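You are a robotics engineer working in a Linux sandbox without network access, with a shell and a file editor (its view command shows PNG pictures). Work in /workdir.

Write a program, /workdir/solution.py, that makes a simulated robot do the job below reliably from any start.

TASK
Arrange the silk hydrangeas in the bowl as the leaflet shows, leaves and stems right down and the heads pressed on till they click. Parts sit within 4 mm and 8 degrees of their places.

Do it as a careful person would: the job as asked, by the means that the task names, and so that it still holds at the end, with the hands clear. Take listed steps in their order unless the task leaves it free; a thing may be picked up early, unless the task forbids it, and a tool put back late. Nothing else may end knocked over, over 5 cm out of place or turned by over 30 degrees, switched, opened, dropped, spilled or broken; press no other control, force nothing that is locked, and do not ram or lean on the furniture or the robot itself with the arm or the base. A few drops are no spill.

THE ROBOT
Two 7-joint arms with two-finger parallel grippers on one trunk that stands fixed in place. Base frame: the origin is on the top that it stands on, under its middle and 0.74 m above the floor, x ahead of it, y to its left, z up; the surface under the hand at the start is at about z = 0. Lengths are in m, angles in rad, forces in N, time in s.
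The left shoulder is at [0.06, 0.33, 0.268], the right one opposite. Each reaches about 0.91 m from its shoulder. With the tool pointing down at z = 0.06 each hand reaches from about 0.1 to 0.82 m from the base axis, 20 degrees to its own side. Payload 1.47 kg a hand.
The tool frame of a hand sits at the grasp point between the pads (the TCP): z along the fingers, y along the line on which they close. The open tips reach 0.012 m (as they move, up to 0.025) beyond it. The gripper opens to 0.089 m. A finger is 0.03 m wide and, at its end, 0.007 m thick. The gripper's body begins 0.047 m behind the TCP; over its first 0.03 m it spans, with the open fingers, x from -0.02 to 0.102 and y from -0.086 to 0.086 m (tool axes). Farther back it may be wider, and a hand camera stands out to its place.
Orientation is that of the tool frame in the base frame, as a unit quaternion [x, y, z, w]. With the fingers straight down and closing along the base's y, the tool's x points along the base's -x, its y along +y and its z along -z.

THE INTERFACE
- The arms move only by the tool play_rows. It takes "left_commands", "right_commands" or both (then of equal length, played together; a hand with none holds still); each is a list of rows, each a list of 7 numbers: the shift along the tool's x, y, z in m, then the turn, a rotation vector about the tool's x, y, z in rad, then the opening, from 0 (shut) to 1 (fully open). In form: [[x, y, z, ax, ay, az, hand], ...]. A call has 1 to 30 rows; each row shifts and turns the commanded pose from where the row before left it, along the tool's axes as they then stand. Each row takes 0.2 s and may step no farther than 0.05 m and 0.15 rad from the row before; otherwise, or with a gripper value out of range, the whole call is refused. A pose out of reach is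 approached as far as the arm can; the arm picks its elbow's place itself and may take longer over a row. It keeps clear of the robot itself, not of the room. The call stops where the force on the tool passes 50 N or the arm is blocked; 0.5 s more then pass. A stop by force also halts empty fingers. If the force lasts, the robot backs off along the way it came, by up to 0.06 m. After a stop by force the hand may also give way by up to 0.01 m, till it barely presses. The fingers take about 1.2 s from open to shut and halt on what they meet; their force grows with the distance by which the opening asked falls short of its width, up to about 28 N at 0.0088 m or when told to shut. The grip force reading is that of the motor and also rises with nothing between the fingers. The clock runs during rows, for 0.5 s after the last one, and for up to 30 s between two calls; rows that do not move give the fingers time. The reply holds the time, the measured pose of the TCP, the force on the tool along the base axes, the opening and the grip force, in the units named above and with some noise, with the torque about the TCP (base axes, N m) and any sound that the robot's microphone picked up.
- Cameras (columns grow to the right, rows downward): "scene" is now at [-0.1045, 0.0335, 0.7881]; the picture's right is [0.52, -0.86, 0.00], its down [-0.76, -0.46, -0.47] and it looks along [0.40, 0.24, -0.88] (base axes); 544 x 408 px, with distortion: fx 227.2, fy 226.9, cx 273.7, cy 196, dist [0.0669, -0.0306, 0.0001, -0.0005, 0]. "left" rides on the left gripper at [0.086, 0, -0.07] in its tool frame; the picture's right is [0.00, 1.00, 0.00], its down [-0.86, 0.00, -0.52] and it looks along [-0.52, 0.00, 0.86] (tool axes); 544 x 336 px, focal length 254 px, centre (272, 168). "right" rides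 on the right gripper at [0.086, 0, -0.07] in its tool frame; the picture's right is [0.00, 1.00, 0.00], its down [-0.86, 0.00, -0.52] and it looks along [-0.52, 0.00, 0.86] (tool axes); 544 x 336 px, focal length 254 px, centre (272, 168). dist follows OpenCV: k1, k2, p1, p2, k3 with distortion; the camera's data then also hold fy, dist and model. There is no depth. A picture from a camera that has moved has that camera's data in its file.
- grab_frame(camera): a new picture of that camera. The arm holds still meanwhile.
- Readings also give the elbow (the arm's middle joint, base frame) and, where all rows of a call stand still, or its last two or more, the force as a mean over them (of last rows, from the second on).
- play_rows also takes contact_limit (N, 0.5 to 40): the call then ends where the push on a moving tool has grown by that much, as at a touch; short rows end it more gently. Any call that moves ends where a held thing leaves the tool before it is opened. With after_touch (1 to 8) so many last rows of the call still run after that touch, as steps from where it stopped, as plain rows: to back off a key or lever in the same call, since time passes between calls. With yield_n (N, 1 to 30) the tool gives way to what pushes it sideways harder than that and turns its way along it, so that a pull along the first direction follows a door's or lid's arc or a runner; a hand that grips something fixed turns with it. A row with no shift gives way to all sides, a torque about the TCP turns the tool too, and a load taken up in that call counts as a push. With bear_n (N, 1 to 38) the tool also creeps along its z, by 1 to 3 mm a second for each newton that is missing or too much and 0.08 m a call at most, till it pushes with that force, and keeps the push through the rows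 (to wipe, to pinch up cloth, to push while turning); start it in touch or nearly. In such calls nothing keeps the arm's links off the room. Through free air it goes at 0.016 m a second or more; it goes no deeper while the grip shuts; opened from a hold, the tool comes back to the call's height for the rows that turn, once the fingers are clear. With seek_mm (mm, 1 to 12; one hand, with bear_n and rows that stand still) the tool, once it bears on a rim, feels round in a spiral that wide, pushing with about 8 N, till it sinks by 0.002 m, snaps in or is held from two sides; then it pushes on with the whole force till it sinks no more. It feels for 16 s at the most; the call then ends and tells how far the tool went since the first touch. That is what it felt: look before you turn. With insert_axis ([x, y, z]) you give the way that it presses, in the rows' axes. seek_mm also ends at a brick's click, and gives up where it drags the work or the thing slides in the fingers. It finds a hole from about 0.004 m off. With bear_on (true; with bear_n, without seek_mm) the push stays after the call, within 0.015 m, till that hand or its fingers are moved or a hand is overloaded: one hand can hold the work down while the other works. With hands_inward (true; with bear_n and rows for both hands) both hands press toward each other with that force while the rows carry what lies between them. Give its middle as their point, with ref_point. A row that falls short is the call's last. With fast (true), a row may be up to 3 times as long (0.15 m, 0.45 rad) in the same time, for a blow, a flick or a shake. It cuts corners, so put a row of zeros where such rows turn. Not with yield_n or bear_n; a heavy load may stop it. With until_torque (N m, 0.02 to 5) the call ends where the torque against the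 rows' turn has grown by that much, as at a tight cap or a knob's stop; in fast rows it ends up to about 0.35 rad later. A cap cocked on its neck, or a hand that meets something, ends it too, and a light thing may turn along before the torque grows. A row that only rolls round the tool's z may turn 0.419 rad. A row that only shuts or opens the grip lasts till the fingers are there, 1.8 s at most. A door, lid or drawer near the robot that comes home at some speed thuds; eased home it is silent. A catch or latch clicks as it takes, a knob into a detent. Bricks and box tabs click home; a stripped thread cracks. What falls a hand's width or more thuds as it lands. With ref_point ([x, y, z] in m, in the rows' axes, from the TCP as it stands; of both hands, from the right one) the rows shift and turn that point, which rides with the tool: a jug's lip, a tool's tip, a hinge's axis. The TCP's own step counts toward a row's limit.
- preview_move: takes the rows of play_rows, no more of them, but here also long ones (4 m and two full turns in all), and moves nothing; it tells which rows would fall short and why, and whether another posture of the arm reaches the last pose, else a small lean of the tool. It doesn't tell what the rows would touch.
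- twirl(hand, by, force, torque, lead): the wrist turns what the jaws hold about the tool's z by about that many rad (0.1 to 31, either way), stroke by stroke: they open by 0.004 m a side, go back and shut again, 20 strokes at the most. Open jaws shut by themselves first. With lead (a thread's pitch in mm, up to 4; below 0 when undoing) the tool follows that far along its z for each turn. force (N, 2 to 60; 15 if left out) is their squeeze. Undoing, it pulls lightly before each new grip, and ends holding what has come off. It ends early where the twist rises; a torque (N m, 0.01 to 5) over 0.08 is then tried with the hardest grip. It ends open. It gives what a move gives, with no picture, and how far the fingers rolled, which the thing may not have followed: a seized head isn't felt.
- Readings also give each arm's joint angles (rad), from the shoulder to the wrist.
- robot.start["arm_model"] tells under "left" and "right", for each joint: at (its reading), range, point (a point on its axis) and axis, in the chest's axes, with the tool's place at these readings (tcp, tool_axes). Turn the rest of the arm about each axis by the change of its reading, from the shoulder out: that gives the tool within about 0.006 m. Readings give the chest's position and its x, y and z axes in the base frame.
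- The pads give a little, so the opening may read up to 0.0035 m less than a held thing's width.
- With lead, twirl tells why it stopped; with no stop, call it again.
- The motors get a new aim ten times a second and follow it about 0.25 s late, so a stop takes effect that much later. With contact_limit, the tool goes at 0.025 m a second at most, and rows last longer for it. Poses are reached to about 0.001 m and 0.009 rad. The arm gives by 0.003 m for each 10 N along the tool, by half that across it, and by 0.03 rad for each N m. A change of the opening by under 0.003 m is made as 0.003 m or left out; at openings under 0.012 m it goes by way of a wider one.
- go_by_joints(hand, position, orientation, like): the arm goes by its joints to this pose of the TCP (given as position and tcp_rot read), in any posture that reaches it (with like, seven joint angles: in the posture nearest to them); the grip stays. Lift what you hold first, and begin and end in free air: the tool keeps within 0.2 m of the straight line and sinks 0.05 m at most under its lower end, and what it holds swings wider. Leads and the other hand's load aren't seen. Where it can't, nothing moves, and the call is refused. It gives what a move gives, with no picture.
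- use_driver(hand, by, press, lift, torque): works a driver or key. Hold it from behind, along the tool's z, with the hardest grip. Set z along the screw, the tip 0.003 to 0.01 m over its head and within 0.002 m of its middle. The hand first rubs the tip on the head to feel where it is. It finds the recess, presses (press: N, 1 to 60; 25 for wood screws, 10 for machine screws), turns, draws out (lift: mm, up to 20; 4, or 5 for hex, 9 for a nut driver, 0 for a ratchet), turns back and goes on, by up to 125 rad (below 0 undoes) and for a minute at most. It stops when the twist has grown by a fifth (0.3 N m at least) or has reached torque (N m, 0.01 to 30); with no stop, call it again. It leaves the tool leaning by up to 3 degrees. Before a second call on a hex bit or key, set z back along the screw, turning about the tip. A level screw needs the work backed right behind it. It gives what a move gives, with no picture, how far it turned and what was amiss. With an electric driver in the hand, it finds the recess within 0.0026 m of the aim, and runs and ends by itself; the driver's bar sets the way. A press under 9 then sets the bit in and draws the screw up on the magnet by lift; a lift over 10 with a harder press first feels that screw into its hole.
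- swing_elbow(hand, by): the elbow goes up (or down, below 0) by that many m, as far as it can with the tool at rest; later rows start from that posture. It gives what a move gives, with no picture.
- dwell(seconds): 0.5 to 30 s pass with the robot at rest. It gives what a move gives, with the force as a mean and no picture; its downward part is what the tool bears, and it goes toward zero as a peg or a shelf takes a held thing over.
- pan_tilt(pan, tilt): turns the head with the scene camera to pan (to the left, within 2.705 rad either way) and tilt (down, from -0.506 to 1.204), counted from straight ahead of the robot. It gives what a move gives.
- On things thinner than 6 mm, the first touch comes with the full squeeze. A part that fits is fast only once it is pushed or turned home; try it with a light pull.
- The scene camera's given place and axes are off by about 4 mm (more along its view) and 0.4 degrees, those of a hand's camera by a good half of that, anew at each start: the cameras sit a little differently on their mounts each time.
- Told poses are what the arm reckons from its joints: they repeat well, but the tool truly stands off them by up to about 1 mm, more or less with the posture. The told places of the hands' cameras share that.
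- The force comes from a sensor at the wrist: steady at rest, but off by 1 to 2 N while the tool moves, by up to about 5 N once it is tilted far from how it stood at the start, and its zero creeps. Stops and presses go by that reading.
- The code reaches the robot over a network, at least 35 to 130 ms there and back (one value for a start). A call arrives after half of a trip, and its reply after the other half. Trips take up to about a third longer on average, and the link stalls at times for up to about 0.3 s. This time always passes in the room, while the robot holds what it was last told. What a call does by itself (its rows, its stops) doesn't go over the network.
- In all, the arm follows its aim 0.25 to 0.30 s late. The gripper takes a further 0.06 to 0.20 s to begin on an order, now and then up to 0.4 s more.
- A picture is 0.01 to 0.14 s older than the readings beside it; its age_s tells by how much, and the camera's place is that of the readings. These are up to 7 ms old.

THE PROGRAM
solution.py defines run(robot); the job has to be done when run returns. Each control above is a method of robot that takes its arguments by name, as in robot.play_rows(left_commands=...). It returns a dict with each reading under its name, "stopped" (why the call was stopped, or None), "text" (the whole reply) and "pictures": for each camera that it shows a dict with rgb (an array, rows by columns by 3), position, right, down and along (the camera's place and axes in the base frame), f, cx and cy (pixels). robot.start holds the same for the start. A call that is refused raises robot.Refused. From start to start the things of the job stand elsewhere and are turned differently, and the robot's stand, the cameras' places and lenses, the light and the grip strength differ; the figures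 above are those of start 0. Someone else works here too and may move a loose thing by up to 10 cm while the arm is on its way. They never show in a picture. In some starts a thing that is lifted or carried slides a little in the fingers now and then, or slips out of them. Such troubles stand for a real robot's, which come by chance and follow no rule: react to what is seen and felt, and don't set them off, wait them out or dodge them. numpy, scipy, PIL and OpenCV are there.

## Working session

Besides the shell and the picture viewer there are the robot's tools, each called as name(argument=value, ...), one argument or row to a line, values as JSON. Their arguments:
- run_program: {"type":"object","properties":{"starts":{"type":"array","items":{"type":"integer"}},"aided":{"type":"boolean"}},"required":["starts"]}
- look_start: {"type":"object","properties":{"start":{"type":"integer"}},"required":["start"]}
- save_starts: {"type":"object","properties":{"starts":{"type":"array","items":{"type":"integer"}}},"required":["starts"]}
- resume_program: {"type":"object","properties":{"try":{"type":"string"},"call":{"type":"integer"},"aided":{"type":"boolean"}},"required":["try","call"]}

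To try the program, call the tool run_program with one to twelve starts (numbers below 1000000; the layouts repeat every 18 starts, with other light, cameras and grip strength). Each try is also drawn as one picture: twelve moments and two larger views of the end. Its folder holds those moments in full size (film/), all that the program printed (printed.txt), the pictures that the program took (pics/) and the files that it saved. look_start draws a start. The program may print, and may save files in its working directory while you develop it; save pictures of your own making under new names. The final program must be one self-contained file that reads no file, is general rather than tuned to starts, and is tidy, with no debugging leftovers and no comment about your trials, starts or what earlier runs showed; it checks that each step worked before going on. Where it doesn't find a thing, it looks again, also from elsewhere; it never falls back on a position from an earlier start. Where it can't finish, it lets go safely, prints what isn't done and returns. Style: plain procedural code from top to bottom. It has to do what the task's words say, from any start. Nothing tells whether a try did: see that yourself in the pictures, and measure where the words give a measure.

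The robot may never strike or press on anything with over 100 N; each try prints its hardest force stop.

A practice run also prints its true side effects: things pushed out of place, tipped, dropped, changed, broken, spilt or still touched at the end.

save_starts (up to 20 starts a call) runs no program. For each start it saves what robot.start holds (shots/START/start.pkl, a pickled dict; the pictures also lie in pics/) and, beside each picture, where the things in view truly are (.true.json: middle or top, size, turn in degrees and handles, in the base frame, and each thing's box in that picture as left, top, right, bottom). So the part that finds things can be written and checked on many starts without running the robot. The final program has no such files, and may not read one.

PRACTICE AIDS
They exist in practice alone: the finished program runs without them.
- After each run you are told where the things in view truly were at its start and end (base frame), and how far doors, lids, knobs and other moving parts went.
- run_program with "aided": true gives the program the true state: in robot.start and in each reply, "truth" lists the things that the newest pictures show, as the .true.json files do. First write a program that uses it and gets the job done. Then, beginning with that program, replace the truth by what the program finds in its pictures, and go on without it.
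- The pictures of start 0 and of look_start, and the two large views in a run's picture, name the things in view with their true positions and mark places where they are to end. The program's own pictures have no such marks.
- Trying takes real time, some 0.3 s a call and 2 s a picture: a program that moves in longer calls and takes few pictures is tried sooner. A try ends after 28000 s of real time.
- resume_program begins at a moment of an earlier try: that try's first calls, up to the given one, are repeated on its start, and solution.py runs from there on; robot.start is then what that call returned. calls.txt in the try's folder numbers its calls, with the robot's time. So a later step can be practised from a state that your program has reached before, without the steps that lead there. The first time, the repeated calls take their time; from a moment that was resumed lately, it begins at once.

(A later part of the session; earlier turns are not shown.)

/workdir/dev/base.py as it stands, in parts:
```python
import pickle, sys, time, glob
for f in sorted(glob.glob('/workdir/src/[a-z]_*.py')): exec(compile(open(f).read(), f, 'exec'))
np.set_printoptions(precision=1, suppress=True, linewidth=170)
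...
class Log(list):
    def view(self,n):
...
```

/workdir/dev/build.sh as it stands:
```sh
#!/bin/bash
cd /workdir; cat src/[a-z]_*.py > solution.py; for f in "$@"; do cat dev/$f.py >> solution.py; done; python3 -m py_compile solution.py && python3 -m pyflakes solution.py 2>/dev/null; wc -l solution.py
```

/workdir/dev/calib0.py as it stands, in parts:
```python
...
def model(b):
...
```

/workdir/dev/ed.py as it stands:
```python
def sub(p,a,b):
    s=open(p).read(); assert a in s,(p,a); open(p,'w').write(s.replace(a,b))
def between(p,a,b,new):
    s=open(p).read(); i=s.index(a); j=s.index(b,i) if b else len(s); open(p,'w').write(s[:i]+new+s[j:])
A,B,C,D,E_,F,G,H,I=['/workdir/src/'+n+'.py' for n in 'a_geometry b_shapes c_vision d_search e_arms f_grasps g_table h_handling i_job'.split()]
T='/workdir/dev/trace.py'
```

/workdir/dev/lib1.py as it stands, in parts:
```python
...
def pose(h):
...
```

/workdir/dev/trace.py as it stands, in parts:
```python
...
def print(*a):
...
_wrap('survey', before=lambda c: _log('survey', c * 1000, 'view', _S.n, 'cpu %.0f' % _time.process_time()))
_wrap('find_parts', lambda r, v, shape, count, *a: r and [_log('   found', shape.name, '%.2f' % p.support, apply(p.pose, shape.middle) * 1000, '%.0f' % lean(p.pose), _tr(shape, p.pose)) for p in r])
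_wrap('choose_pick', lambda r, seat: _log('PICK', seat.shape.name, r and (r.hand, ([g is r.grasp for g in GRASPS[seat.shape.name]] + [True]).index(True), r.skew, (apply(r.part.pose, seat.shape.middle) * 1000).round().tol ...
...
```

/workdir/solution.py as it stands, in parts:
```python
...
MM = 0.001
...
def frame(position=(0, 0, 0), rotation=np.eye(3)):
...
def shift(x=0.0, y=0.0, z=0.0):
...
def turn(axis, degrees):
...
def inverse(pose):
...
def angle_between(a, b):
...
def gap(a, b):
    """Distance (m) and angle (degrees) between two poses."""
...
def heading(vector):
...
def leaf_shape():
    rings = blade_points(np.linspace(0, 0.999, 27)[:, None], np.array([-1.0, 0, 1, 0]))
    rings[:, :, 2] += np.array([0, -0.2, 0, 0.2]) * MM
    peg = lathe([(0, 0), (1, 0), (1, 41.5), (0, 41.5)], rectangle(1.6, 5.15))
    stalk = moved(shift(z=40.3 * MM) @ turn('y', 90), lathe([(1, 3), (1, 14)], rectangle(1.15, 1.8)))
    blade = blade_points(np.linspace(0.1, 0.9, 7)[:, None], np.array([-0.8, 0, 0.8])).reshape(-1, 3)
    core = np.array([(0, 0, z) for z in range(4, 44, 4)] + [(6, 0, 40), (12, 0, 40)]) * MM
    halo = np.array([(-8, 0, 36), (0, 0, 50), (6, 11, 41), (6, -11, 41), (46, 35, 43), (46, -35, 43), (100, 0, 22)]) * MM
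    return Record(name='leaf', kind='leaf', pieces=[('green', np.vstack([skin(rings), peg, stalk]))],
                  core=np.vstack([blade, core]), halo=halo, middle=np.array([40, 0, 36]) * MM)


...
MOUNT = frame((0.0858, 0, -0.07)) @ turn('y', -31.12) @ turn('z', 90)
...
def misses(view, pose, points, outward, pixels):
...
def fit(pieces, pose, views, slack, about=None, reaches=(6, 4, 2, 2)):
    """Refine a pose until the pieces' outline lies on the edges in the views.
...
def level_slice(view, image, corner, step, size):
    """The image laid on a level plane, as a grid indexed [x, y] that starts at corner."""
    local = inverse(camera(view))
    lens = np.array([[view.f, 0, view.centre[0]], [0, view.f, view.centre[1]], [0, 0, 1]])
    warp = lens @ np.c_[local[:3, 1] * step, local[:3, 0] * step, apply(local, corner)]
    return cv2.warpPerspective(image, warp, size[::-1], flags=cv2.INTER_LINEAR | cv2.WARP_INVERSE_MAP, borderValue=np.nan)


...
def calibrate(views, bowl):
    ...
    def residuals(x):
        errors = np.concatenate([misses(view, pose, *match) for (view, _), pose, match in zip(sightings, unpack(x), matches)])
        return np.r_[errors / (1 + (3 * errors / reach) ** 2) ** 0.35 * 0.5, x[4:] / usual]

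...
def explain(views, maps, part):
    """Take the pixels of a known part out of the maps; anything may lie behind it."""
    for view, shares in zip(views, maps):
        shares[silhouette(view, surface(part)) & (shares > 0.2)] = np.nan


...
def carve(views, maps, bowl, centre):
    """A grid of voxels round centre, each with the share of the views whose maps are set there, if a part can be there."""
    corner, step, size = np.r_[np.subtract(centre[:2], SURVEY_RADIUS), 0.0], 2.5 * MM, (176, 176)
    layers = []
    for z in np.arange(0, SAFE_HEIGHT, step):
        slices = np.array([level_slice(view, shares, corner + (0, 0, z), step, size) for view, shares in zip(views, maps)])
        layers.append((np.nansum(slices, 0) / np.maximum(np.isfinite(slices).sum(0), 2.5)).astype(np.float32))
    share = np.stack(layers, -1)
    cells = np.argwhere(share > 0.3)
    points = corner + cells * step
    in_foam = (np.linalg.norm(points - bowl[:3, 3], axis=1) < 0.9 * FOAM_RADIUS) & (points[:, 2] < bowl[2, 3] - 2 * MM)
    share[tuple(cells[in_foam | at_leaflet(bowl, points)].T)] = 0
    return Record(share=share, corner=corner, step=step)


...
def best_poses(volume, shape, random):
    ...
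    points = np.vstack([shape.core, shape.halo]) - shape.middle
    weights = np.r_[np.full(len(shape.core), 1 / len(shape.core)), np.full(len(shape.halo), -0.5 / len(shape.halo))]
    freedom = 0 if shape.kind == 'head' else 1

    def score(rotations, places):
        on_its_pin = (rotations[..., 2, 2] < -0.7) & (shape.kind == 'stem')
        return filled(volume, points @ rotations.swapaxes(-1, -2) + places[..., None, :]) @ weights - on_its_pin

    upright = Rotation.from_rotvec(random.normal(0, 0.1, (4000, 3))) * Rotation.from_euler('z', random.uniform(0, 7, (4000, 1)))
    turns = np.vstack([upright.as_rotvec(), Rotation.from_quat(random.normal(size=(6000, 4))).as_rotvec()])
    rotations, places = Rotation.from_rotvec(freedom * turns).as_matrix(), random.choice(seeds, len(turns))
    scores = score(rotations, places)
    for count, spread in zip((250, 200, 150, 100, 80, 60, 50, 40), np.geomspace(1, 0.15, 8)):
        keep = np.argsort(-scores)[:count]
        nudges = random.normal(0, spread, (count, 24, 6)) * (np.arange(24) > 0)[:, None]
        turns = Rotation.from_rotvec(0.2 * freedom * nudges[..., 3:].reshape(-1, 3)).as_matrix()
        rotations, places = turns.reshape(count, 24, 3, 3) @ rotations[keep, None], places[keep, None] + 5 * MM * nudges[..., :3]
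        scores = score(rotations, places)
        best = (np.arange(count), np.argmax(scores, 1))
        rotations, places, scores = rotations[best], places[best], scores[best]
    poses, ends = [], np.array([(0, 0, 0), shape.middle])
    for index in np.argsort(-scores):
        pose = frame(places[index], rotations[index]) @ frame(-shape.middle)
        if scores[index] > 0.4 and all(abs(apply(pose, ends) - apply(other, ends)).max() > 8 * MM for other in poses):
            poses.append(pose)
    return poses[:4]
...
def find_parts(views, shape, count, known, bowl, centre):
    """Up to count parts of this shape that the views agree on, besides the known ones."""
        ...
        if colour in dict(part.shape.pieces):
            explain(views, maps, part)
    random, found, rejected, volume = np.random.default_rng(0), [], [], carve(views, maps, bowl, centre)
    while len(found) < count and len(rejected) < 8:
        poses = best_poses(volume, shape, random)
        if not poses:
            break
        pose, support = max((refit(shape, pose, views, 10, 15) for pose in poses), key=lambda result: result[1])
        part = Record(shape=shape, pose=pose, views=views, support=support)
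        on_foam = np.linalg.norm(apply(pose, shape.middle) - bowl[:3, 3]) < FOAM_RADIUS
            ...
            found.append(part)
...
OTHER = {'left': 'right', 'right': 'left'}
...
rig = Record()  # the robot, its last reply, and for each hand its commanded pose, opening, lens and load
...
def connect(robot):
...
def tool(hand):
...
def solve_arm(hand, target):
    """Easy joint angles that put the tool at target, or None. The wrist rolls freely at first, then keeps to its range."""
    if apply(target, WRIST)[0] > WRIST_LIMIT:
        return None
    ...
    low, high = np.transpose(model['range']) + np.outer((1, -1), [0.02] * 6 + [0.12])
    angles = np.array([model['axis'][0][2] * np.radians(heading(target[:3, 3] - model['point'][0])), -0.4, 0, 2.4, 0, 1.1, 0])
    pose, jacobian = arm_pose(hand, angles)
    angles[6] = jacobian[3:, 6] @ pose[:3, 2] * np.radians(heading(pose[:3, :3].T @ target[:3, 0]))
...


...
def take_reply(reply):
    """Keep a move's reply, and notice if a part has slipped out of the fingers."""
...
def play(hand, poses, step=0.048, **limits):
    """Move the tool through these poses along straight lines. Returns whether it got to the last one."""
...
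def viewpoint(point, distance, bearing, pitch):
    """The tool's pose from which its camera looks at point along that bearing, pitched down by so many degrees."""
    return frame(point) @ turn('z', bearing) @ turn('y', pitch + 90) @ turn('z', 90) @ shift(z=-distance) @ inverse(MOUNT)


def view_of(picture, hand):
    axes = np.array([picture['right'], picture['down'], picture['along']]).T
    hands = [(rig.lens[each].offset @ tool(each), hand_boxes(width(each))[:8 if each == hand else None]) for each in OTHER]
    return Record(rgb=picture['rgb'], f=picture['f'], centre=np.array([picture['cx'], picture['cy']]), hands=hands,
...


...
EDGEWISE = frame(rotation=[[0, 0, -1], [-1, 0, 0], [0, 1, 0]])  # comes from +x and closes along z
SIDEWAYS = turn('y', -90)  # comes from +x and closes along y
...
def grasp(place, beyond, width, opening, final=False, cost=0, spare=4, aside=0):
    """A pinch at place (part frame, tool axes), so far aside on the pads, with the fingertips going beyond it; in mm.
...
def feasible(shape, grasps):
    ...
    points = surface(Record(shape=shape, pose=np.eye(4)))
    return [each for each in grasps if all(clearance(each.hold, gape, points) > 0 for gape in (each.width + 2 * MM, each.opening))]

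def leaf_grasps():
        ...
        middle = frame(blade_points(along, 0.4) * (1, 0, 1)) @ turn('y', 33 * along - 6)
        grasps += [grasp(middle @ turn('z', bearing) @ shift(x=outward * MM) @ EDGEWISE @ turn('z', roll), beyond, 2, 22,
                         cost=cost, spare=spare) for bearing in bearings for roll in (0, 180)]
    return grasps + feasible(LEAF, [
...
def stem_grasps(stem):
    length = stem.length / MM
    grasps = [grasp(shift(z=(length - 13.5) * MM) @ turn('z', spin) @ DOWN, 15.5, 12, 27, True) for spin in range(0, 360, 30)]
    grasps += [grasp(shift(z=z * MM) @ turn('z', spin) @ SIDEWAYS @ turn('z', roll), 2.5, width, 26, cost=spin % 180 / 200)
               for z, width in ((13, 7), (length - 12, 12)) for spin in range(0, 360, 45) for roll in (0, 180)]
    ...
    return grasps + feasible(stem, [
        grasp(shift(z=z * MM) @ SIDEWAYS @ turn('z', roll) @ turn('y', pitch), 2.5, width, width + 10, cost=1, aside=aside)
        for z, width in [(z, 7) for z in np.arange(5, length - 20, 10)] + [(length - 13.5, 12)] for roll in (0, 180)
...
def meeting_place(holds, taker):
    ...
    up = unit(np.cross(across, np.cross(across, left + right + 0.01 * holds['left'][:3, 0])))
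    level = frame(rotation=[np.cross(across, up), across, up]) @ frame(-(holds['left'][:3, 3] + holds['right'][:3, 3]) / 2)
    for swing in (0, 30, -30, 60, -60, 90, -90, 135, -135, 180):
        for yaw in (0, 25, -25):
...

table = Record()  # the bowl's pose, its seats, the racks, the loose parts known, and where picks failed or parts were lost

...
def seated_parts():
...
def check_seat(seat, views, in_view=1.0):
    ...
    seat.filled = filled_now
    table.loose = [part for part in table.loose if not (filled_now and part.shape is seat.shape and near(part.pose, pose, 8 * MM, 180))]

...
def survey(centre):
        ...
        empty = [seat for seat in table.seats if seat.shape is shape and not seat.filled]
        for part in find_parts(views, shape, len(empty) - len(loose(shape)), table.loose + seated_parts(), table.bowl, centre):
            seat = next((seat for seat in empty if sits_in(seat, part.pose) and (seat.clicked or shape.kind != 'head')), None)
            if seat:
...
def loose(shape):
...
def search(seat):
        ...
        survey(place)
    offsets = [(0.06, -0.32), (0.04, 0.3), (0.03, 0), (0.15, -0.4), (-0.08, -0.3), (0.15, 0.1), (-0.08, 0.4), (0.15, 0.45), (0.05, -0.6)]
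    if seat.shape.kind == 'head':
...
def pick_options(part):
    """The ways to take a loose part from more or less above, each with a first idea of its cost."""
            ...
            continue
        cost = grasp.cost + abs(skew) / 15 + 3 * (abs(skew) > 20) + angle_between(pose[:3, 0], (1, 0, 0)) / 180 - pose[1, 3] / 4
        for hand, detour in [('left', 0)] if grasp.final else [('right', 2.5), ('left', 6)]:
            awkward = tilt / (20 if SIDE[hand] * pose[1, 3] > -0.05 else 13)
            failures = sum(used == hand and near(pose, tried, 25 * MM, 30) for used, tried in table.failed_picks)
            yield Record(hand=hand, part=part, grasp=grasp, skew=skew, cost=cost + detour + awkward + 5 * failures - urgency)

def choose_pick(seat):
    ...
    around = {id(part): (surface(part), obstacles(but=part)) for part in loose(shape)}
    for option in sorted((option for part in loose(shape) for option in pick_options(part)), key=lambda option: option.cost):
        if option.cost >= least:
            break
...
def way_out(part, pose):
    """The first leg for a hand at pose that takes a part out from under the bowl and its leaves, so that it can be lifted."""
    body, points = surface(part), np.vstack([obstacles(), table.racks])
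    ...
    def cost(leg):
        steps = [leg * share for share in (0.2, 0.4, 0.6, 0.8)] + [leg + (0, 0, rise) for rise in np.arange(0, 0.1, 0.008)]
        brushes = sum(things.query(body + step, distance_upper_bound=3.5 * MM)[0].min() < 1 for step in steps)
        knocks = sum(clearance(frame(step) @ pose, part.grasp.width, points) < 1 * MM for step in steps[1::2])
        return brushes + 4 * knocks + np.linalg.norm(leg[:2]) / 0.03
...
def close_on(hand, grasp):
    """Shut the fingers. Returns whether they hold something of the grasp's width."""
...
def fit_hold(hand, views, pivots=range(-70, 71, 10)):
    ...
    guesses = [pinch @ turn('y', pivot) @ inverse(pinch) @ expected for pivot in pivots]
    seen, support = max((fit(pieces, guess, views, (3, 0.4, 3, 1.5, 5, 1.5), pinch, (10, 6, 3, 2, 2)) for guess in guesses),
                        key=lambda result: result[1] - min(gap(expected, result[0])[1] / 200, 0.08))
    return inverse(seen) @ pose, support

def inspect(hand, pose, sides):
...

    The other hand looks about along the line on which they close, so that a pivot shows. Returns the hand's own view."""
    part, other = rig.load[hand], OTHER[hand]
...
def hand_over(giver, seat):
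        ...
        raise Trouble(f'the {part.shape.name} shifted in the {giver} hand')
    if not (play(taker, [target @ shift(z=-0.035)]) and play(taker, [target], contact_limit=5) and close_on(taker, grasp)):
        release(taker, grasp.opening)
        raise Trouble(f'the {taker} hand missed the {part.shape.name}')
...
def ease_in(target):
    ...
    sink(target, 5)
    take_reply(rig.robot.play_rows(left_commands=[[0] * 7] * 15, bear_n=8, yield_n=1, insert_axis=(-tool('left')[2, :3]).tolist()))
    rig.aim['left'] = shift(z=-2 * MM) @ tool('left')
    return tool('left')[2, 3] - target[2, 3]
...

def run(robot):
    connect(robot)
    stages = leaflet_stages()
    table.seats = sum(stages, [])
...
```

```bash
cd /workdir; cp solution.py /tmp/before_wrap.py; cat > /tmp/e4.py <<'EOF'
exec(open('/workdir/dev/ed.py').read())
import glob
def rep(a, b):
    hits=[p for p in sorted(glob.glob('/workdir/src/[a-z]_*.py')) if a in open(p).read()]
    assert len(hits)==1 and open(hits[0]).read().count(a)==1, (a, hits)
    sub(hits[0], a, b)
def wrap(before, after, indent):
    rep(before + ' ' + after, before + '\n' + ' ' * indent + after)
wrap("(6, -11, 41),", "(46, 35, 43)", 21)
wrap("size[::-1], flags=cv2.INTER_LINEAR | cv2.WARP_INVERSE_MAP,", "borderValue", 31)
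wrap("[misses(view, pose, *match)", "for (view, _), pose, match", 33)
rep("A grid of voxels round centre, each with the share of the views whose maps are set there, if a part can be there.",
    "A grid of voxels round centre; each one where a part can be holds the share of the maps that are set there.")
wrap("corner + (0, 0, z), step, size)", "for view, shares", 27)
rep("""    upright = Rotation.from_rotvec(random.normal(0, 0.1, (4000, 3))) * Rotation.from_euler('z', random.uniform(0, 7, (4000, 1)))
""", """    upright = (Rotation.from_rotvec(random.normal(0, 0.1, (4000, 3)))
               * Rotation.from_euler('z', random.uniform(0, 7, (4000, 1))))
""")
rep("""        rotations, places = turns.reshape(count, 24, 3, 3) @ rotations[keep, None], places[keep, None] + 5 * MM * nudges[..., :3]
""", """        rotations = turns.reshape(count, 24, 3, 3) @ rotations[keep, None]
        places = places[keep, None] + 5 * MM * nudges[..., :3]
""")
rep("Easy joint angles that put the tool at target, or None. The wrist rolls freely at first, then keeps to its range.",
    "Easy joint angles that put the tool at target, or None. The wrist's range counts only in the last steps.")
rep("""    angles = np.array([model['axis'][0][2] * np.radians(heading(target[:3, 3] - model['point'][0])), -0.4, 0, 2.4, 0, 1.1, 0])
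""", """    azimuth = np.radians(heading(target[:3, 3] - model['point'][0]))
    angles = np.array([model['axis'][0][2] * azimuth, -0.4, 0, 2.4, 0, 1.1, 0])
""")
rep("""    return frame(point) @ turn('z', bearing) @ turn('y', pitch + 90) @ turn('z', 90) @ shift(z=-distance) @ inverse(MOUNT)
""", """    sight = frame(point) @ turn('z', bearing) @ turn('y', pitch + 90) @ turn('z', 90)
    return sight @ shift(z=-distance) @ inverse(MOUNT)
""")
wrap("[:8 if each == hand else None])", "for each in OTHER]", 13)
wrap("return [each for each in grasps", "if all(clearance", 12)
rep("""@ EDGEWISE @ turn('z', roll), beyond, 2, 22,
                         cost=cost""", """@ EDGEWISE @ turn('z', roll),
                         beyond, 2, 22, cost=cost""")
wrap("15.5, 12, 27, True)", "for spin in", 14)
wrap("@ SIDEWAYS @ turn('z', roll), 2.5, width, 26,", "cost=spin", 21)
wrap("2.5, width, width + 10,", "cost=1, aside", 14)
rep("""    level = frame(rotation=[np.cross(across, up), across, up]) @ frame(-(holds['left'][:3, 3] + holds['right'][:3, 3]) / 2)
""", """    middle = (holds['left'][:3, 3] + holds['right'][:3, 3]) / 2
    level = frame(rotation=[np.cross(across, up), across, up]) @ frame(-middle)
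""")
rep("# the bowl's pose, its seats, the racks, the loose parts known, and where picks failed or parts were lost",
    "# the bowl's pose, its seats, the racks, the loose parts, and where picks failed or parts were lost")
wrap("table.loose = [part for part in table.loose", "if not (filled_now", 19)
rep("""        for part in find_parts(views, shape, len(empty) - len(loose(shape)), table.loose + seated_parts(), table.bowl, centre):
""", """        missing = len(empty) - len(loose(shape))
        for part in find_parts(views, shape, missing, table.loose + seated_parts(), table.bowl, centre):
""")
wrap("seat = next((seat for seat in empty", "if sits_in", 25)
wrap("(-0.08, -0.3),", "(0.15, 0.1)", 15)
rep("""        cost = grasp.cost + abs(skew) / 15 + 3 * (abs(skew) > 20) + angle_between(pose[:3, 0], (1, 0, 0)) / 180 - pose[1, 3] / 4
""", """        cost = (grasp.cost + abs(skew) / 15 + 3 * (abs(skew) > 20)
                + angle_between(pose[:3, 0], (1, 0, 0)) / 180 - pose[1, 3] / 4)
""")
wrap("grasp=grasp, skew=skew,", "cost=cost + detour", 25)
rep("""    for option in sorted((option for part in loose(shape) for option in pick_options(part)), key=lambda option: option.cost):
""", """    options = [option for part in loose(shape) for option in pick_options(part)]
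    for option in sorted(options, key=lambda option: option.cost):
""")
rep("The first leg for a hand at pose that takes a part out from under the bowl and its leaves, so that it can be lifted.",
    "The first leg for a hand at pose that takes a part out from under the bowl and its leaves, before the lift.")
rep("""        steps = [leg * share for share in (0.2, 0.4, 0.6, 0.8)] + [leg + (0, 0, rise) for rise in np.arange(0, 0.1, 0.008)]
""", """        steps = [leg * share for share in (0.2, 0.4, 0.6, 0.8)]
        steps += [leg + (0, 0, rise) for rise in np.arange(0, 0.1, 0.008)]
""")
rep("""    seen, support = max((fit(pieces, guess, views, (3, 0.4, 3, 1.5, 5, 1.5), pinch, (10, 6, 3, 2, 2)) for guess in guesses),
                        key=lambda result: result[1] - min(gap(expected, result[0])[1] / 200, 0.08))
""", """    fits = [fit(pieces, guess, views, (3, 0.4, 3, 1.5, 5, 1.5), pinch, (10, 6, 3, 2, 2)) for guess in guesses]
    seen, support = max(fits, key=lambda result: result[1] - min(gap(expected, result[0])[1] / 200, 0.08))
""")
rep("The other hand looks about along the line on which they close, so that a pivot shows. Returns the hand's own view.",
    "The other hand looks along the line on which they close, so that a pivot shows. Returns the hand's own view.")
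rep("""    if not (play(taker, [target @ shift(z=-0.035)]) and play(taker, [target], contact_limit=5) and close_on(taker, grasp)):
""", """    arrived = play(taker, [target @ shift(z=-0.035)]) and play(taker, [target], contact_limit=5)
    if not (arrived and close_on(taker, grasp)):
""")
rep("""    take_reply(rig.robot.play_rows(left_commands=[[0] * 7] * 15, bear_n=8, yield_n=1, insert_axis=(-tool('left')[2, :3]).tolist()))
""", """    down = (-tool('left')[2, :3]).tolist()
    take_reply(rig.robot.play_rows(left_commands=[[0] * 7] * 15, bear_n=8, yield_n=1, insert_axis=down))
""")
rep("part = Record(shape=shape, pose=pose, views=views, support=support)", "part = Record(shape=shape, pose=pose, views=views)")
rep('''def run(robot):
    connect(robot)''', '''def run(robot):
    """Find the bowl, fill its seats stage by stage, take the hands clear and say how things stand."""
    connect(robot)''')
sub(T, "shape.name, '%.2f' % p.support, apply", "shape.name, apply")
EOF
python3 /tmp/e4.py && dev/build.sh && awk 'length>120{print FILENAME": "FNR": "length}' solution.py; python3 - <<'EOF'
import ast, difflib
a,b=[ast.unparse(ast.parse(open(p).read())).split('\n') for p in ('/tmp/before_wrap.py','/workdir/solution.py')]
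for l in difflib.unified_diff(a,b,lineterm='',n=0):
    if l[0]=='+' and '"""' not in l: print(l[:170])
EOF
grep -n "#" solution.py | grep -v "# -----" | cut -c1-170
```

```text
1531 solution.py
+++ 
+        rotations = turns.reshape(count, 24, 3, 3) @ rotations[keep, None]
+        places = places[keep, None] + 5 * MM * nudges[..., :3]
+        part = Record(shape=shape, pose=pose, views=views)
+    azimuth = np.radians(heading(target[:3, 3] - model['point'][0]))
+    angles = np.array([model['axis'][0][2] * azimuth, -0.4, 0, 2.4, 0, 1.1, 0])
+    sight = frame(point) @ turn('z', bearing) @ turn('y', pitch + 90) @ turn('z', 90)
+    return sight @ shift(z=-distance) @ inverse(MOUNT)
+    middle = (holds['left'][:3, 3] + holds['right'][:3, 3]) / 2
+    level = frame(rotation=[np.cross(across, up), across, up]) @ frame(-middle)
+        missing = len(empty) - len(loose(shape))
+        for part in find_parts(views, shape, missing, table.loose + seated_parts(), table.bowl, centre):
+    options = [option for part in loose(shape) for option in pick_options(part)]
+    for option in sorted(options, key=lambda option: option.cost):
+        steps = [leg * share for share in (0.2, 0.4, 0.6, 0.8)]
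+        steps += [leg + (0, 0, rise) for rise in np.arange(0, 0.1, 0.008)]
+    fits = [fit(pieces, guess, views, (3, 0.4, 3, 1.5, 5, 1.5), pinch, (10, 6, 3, 2, 2)) for guess in guesses]
+    seen, support = max(fits, key=lambda result: result[1] - min(gap(expected, result[0])[1] / 200, 0.08))
+    arrived = play(taker, [target @ shift(z=-0.035)]) and play(taker, [target], contact_limit=5)
+    if not (arrived and close_on(taker, grasp)):
+    down = (-tool('left')[2, :3]).tolist()
+    take_reply(rig.robot.play_rows(left_commands=[[0] * 7] * 15, bear_n=8, yield_n=1, insert_axis=down))
96:# A part's frame has its origin at the end that goes in first and z up along its stalk; a leaf's blade points along x.
97:# The bowl's origin is the middle of the foam's top. A shape's pieces are (colour, edge samples) pairs, its core is
98:# a set of points inside it and its halo one of points just outside it.
219:# A view is a hand camera's picture with the pose of its tool, the hands that may hide things in it, and its lens:
220:# what has been learnt of that camera (its mount, its arm's offset and its colour cast).
222:RAGGEDNESS = 1.6 * MM  # of a head's petals; its outline is matched in steps of this size instead of pixels
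362:    grain = (np.indices((200, 360)).sum(0) % 2 * 0.1).astype(np.float32)  # keeps blank areas from matching
417:SAFE_HEIGHT = 0.2  # nothing within reach of the work stands higher
570:            if lean(turned, pose[:3, 2]) > 60:  # a socket that is lower down does not show from above
587:WRIST, WRIST_LIMIT = (0, 0, -0.26), 0.665  # the wrist in the tool's axes, and how far toward the wall it may go
589:rig = Record()  # the robot, its last reply, and for each hand its commanded pose, opening, lens and load
795:EDGEWISE = frame(rotation=[[0, 0, -1], [-1, 0, 0], [0, 1, 0]])  # comes from +x and closes along z
796:SIDEWAYS = turn('y', -90)  # comes from +x and closes along y
797:ASIDE = {hand: shift(y=0.12 * side) for hand, side in SIDE.items()}  # where a hand waits to take a part over
923:LEAST_SUPPORT = {'leaf': 0.5, 'stem': 0.2, 'head': 0.35}  # of a seated part in plain view
925:table = Record()  # the bowl's pose, its seats, the racks, the loose parts, and where picks failed or parts were lost
1148:    urgency = 12 if from_bowl(surface(part)) < 0.15 else 0  # a part at the bowl goes first, before it is shut in
```

```bash
cd /workdir; cp -r src /tmp/src_024; cp solution.py /tmp/solution_final_024.py; md5sum solution.py; tail -32 solution.py
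```

```text
6f3dcf29aa4427fcc897df2c9a7716a5  solution.py
            print(f'Trying again: {trouble}.')
    raise GiveUp('there were too many failed attempts')


def withdraw():
    """Put down what is still held and take both hands well clear."""
    if holder():
        set_down(holder())
    for hand in OTHER:
        play(hand, [raised(hand, rig.aim[hand])])
        make_way(hand, table.bowl, 0.3)


def run(robot):
    """Find the bowl, fill its seats stage by stage, take the hands clear and say how things stand."""
    connect(robot)
    stages = leaflet_stages()
    table.seats = sum(stages, [])
    table.bowl, table.racks = np.eye(4), np.zeros((0, 3))
    table.loose, table.lost_at, table.failed_picks = [], [], []
    try:
        find_bowl()
        for count in range(len(stages)):
            fill(sum(stages[:count + 1], []))
    except (Trouble, GiveUp, robot.Refused) as reason:
        print(f'Giving up: {reason}.')
    try:
        withdraw()
    except (Trouble, robot.Refused) as reason:
        print(f'Could not withdraw: {reason}.')
    undone = [seat.shape.name for seat in table.seats if not seat.filled]
    print('Not in place: ' + ', '.join(undone) + '.' if undone else 'The arrangement is complete.')
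```

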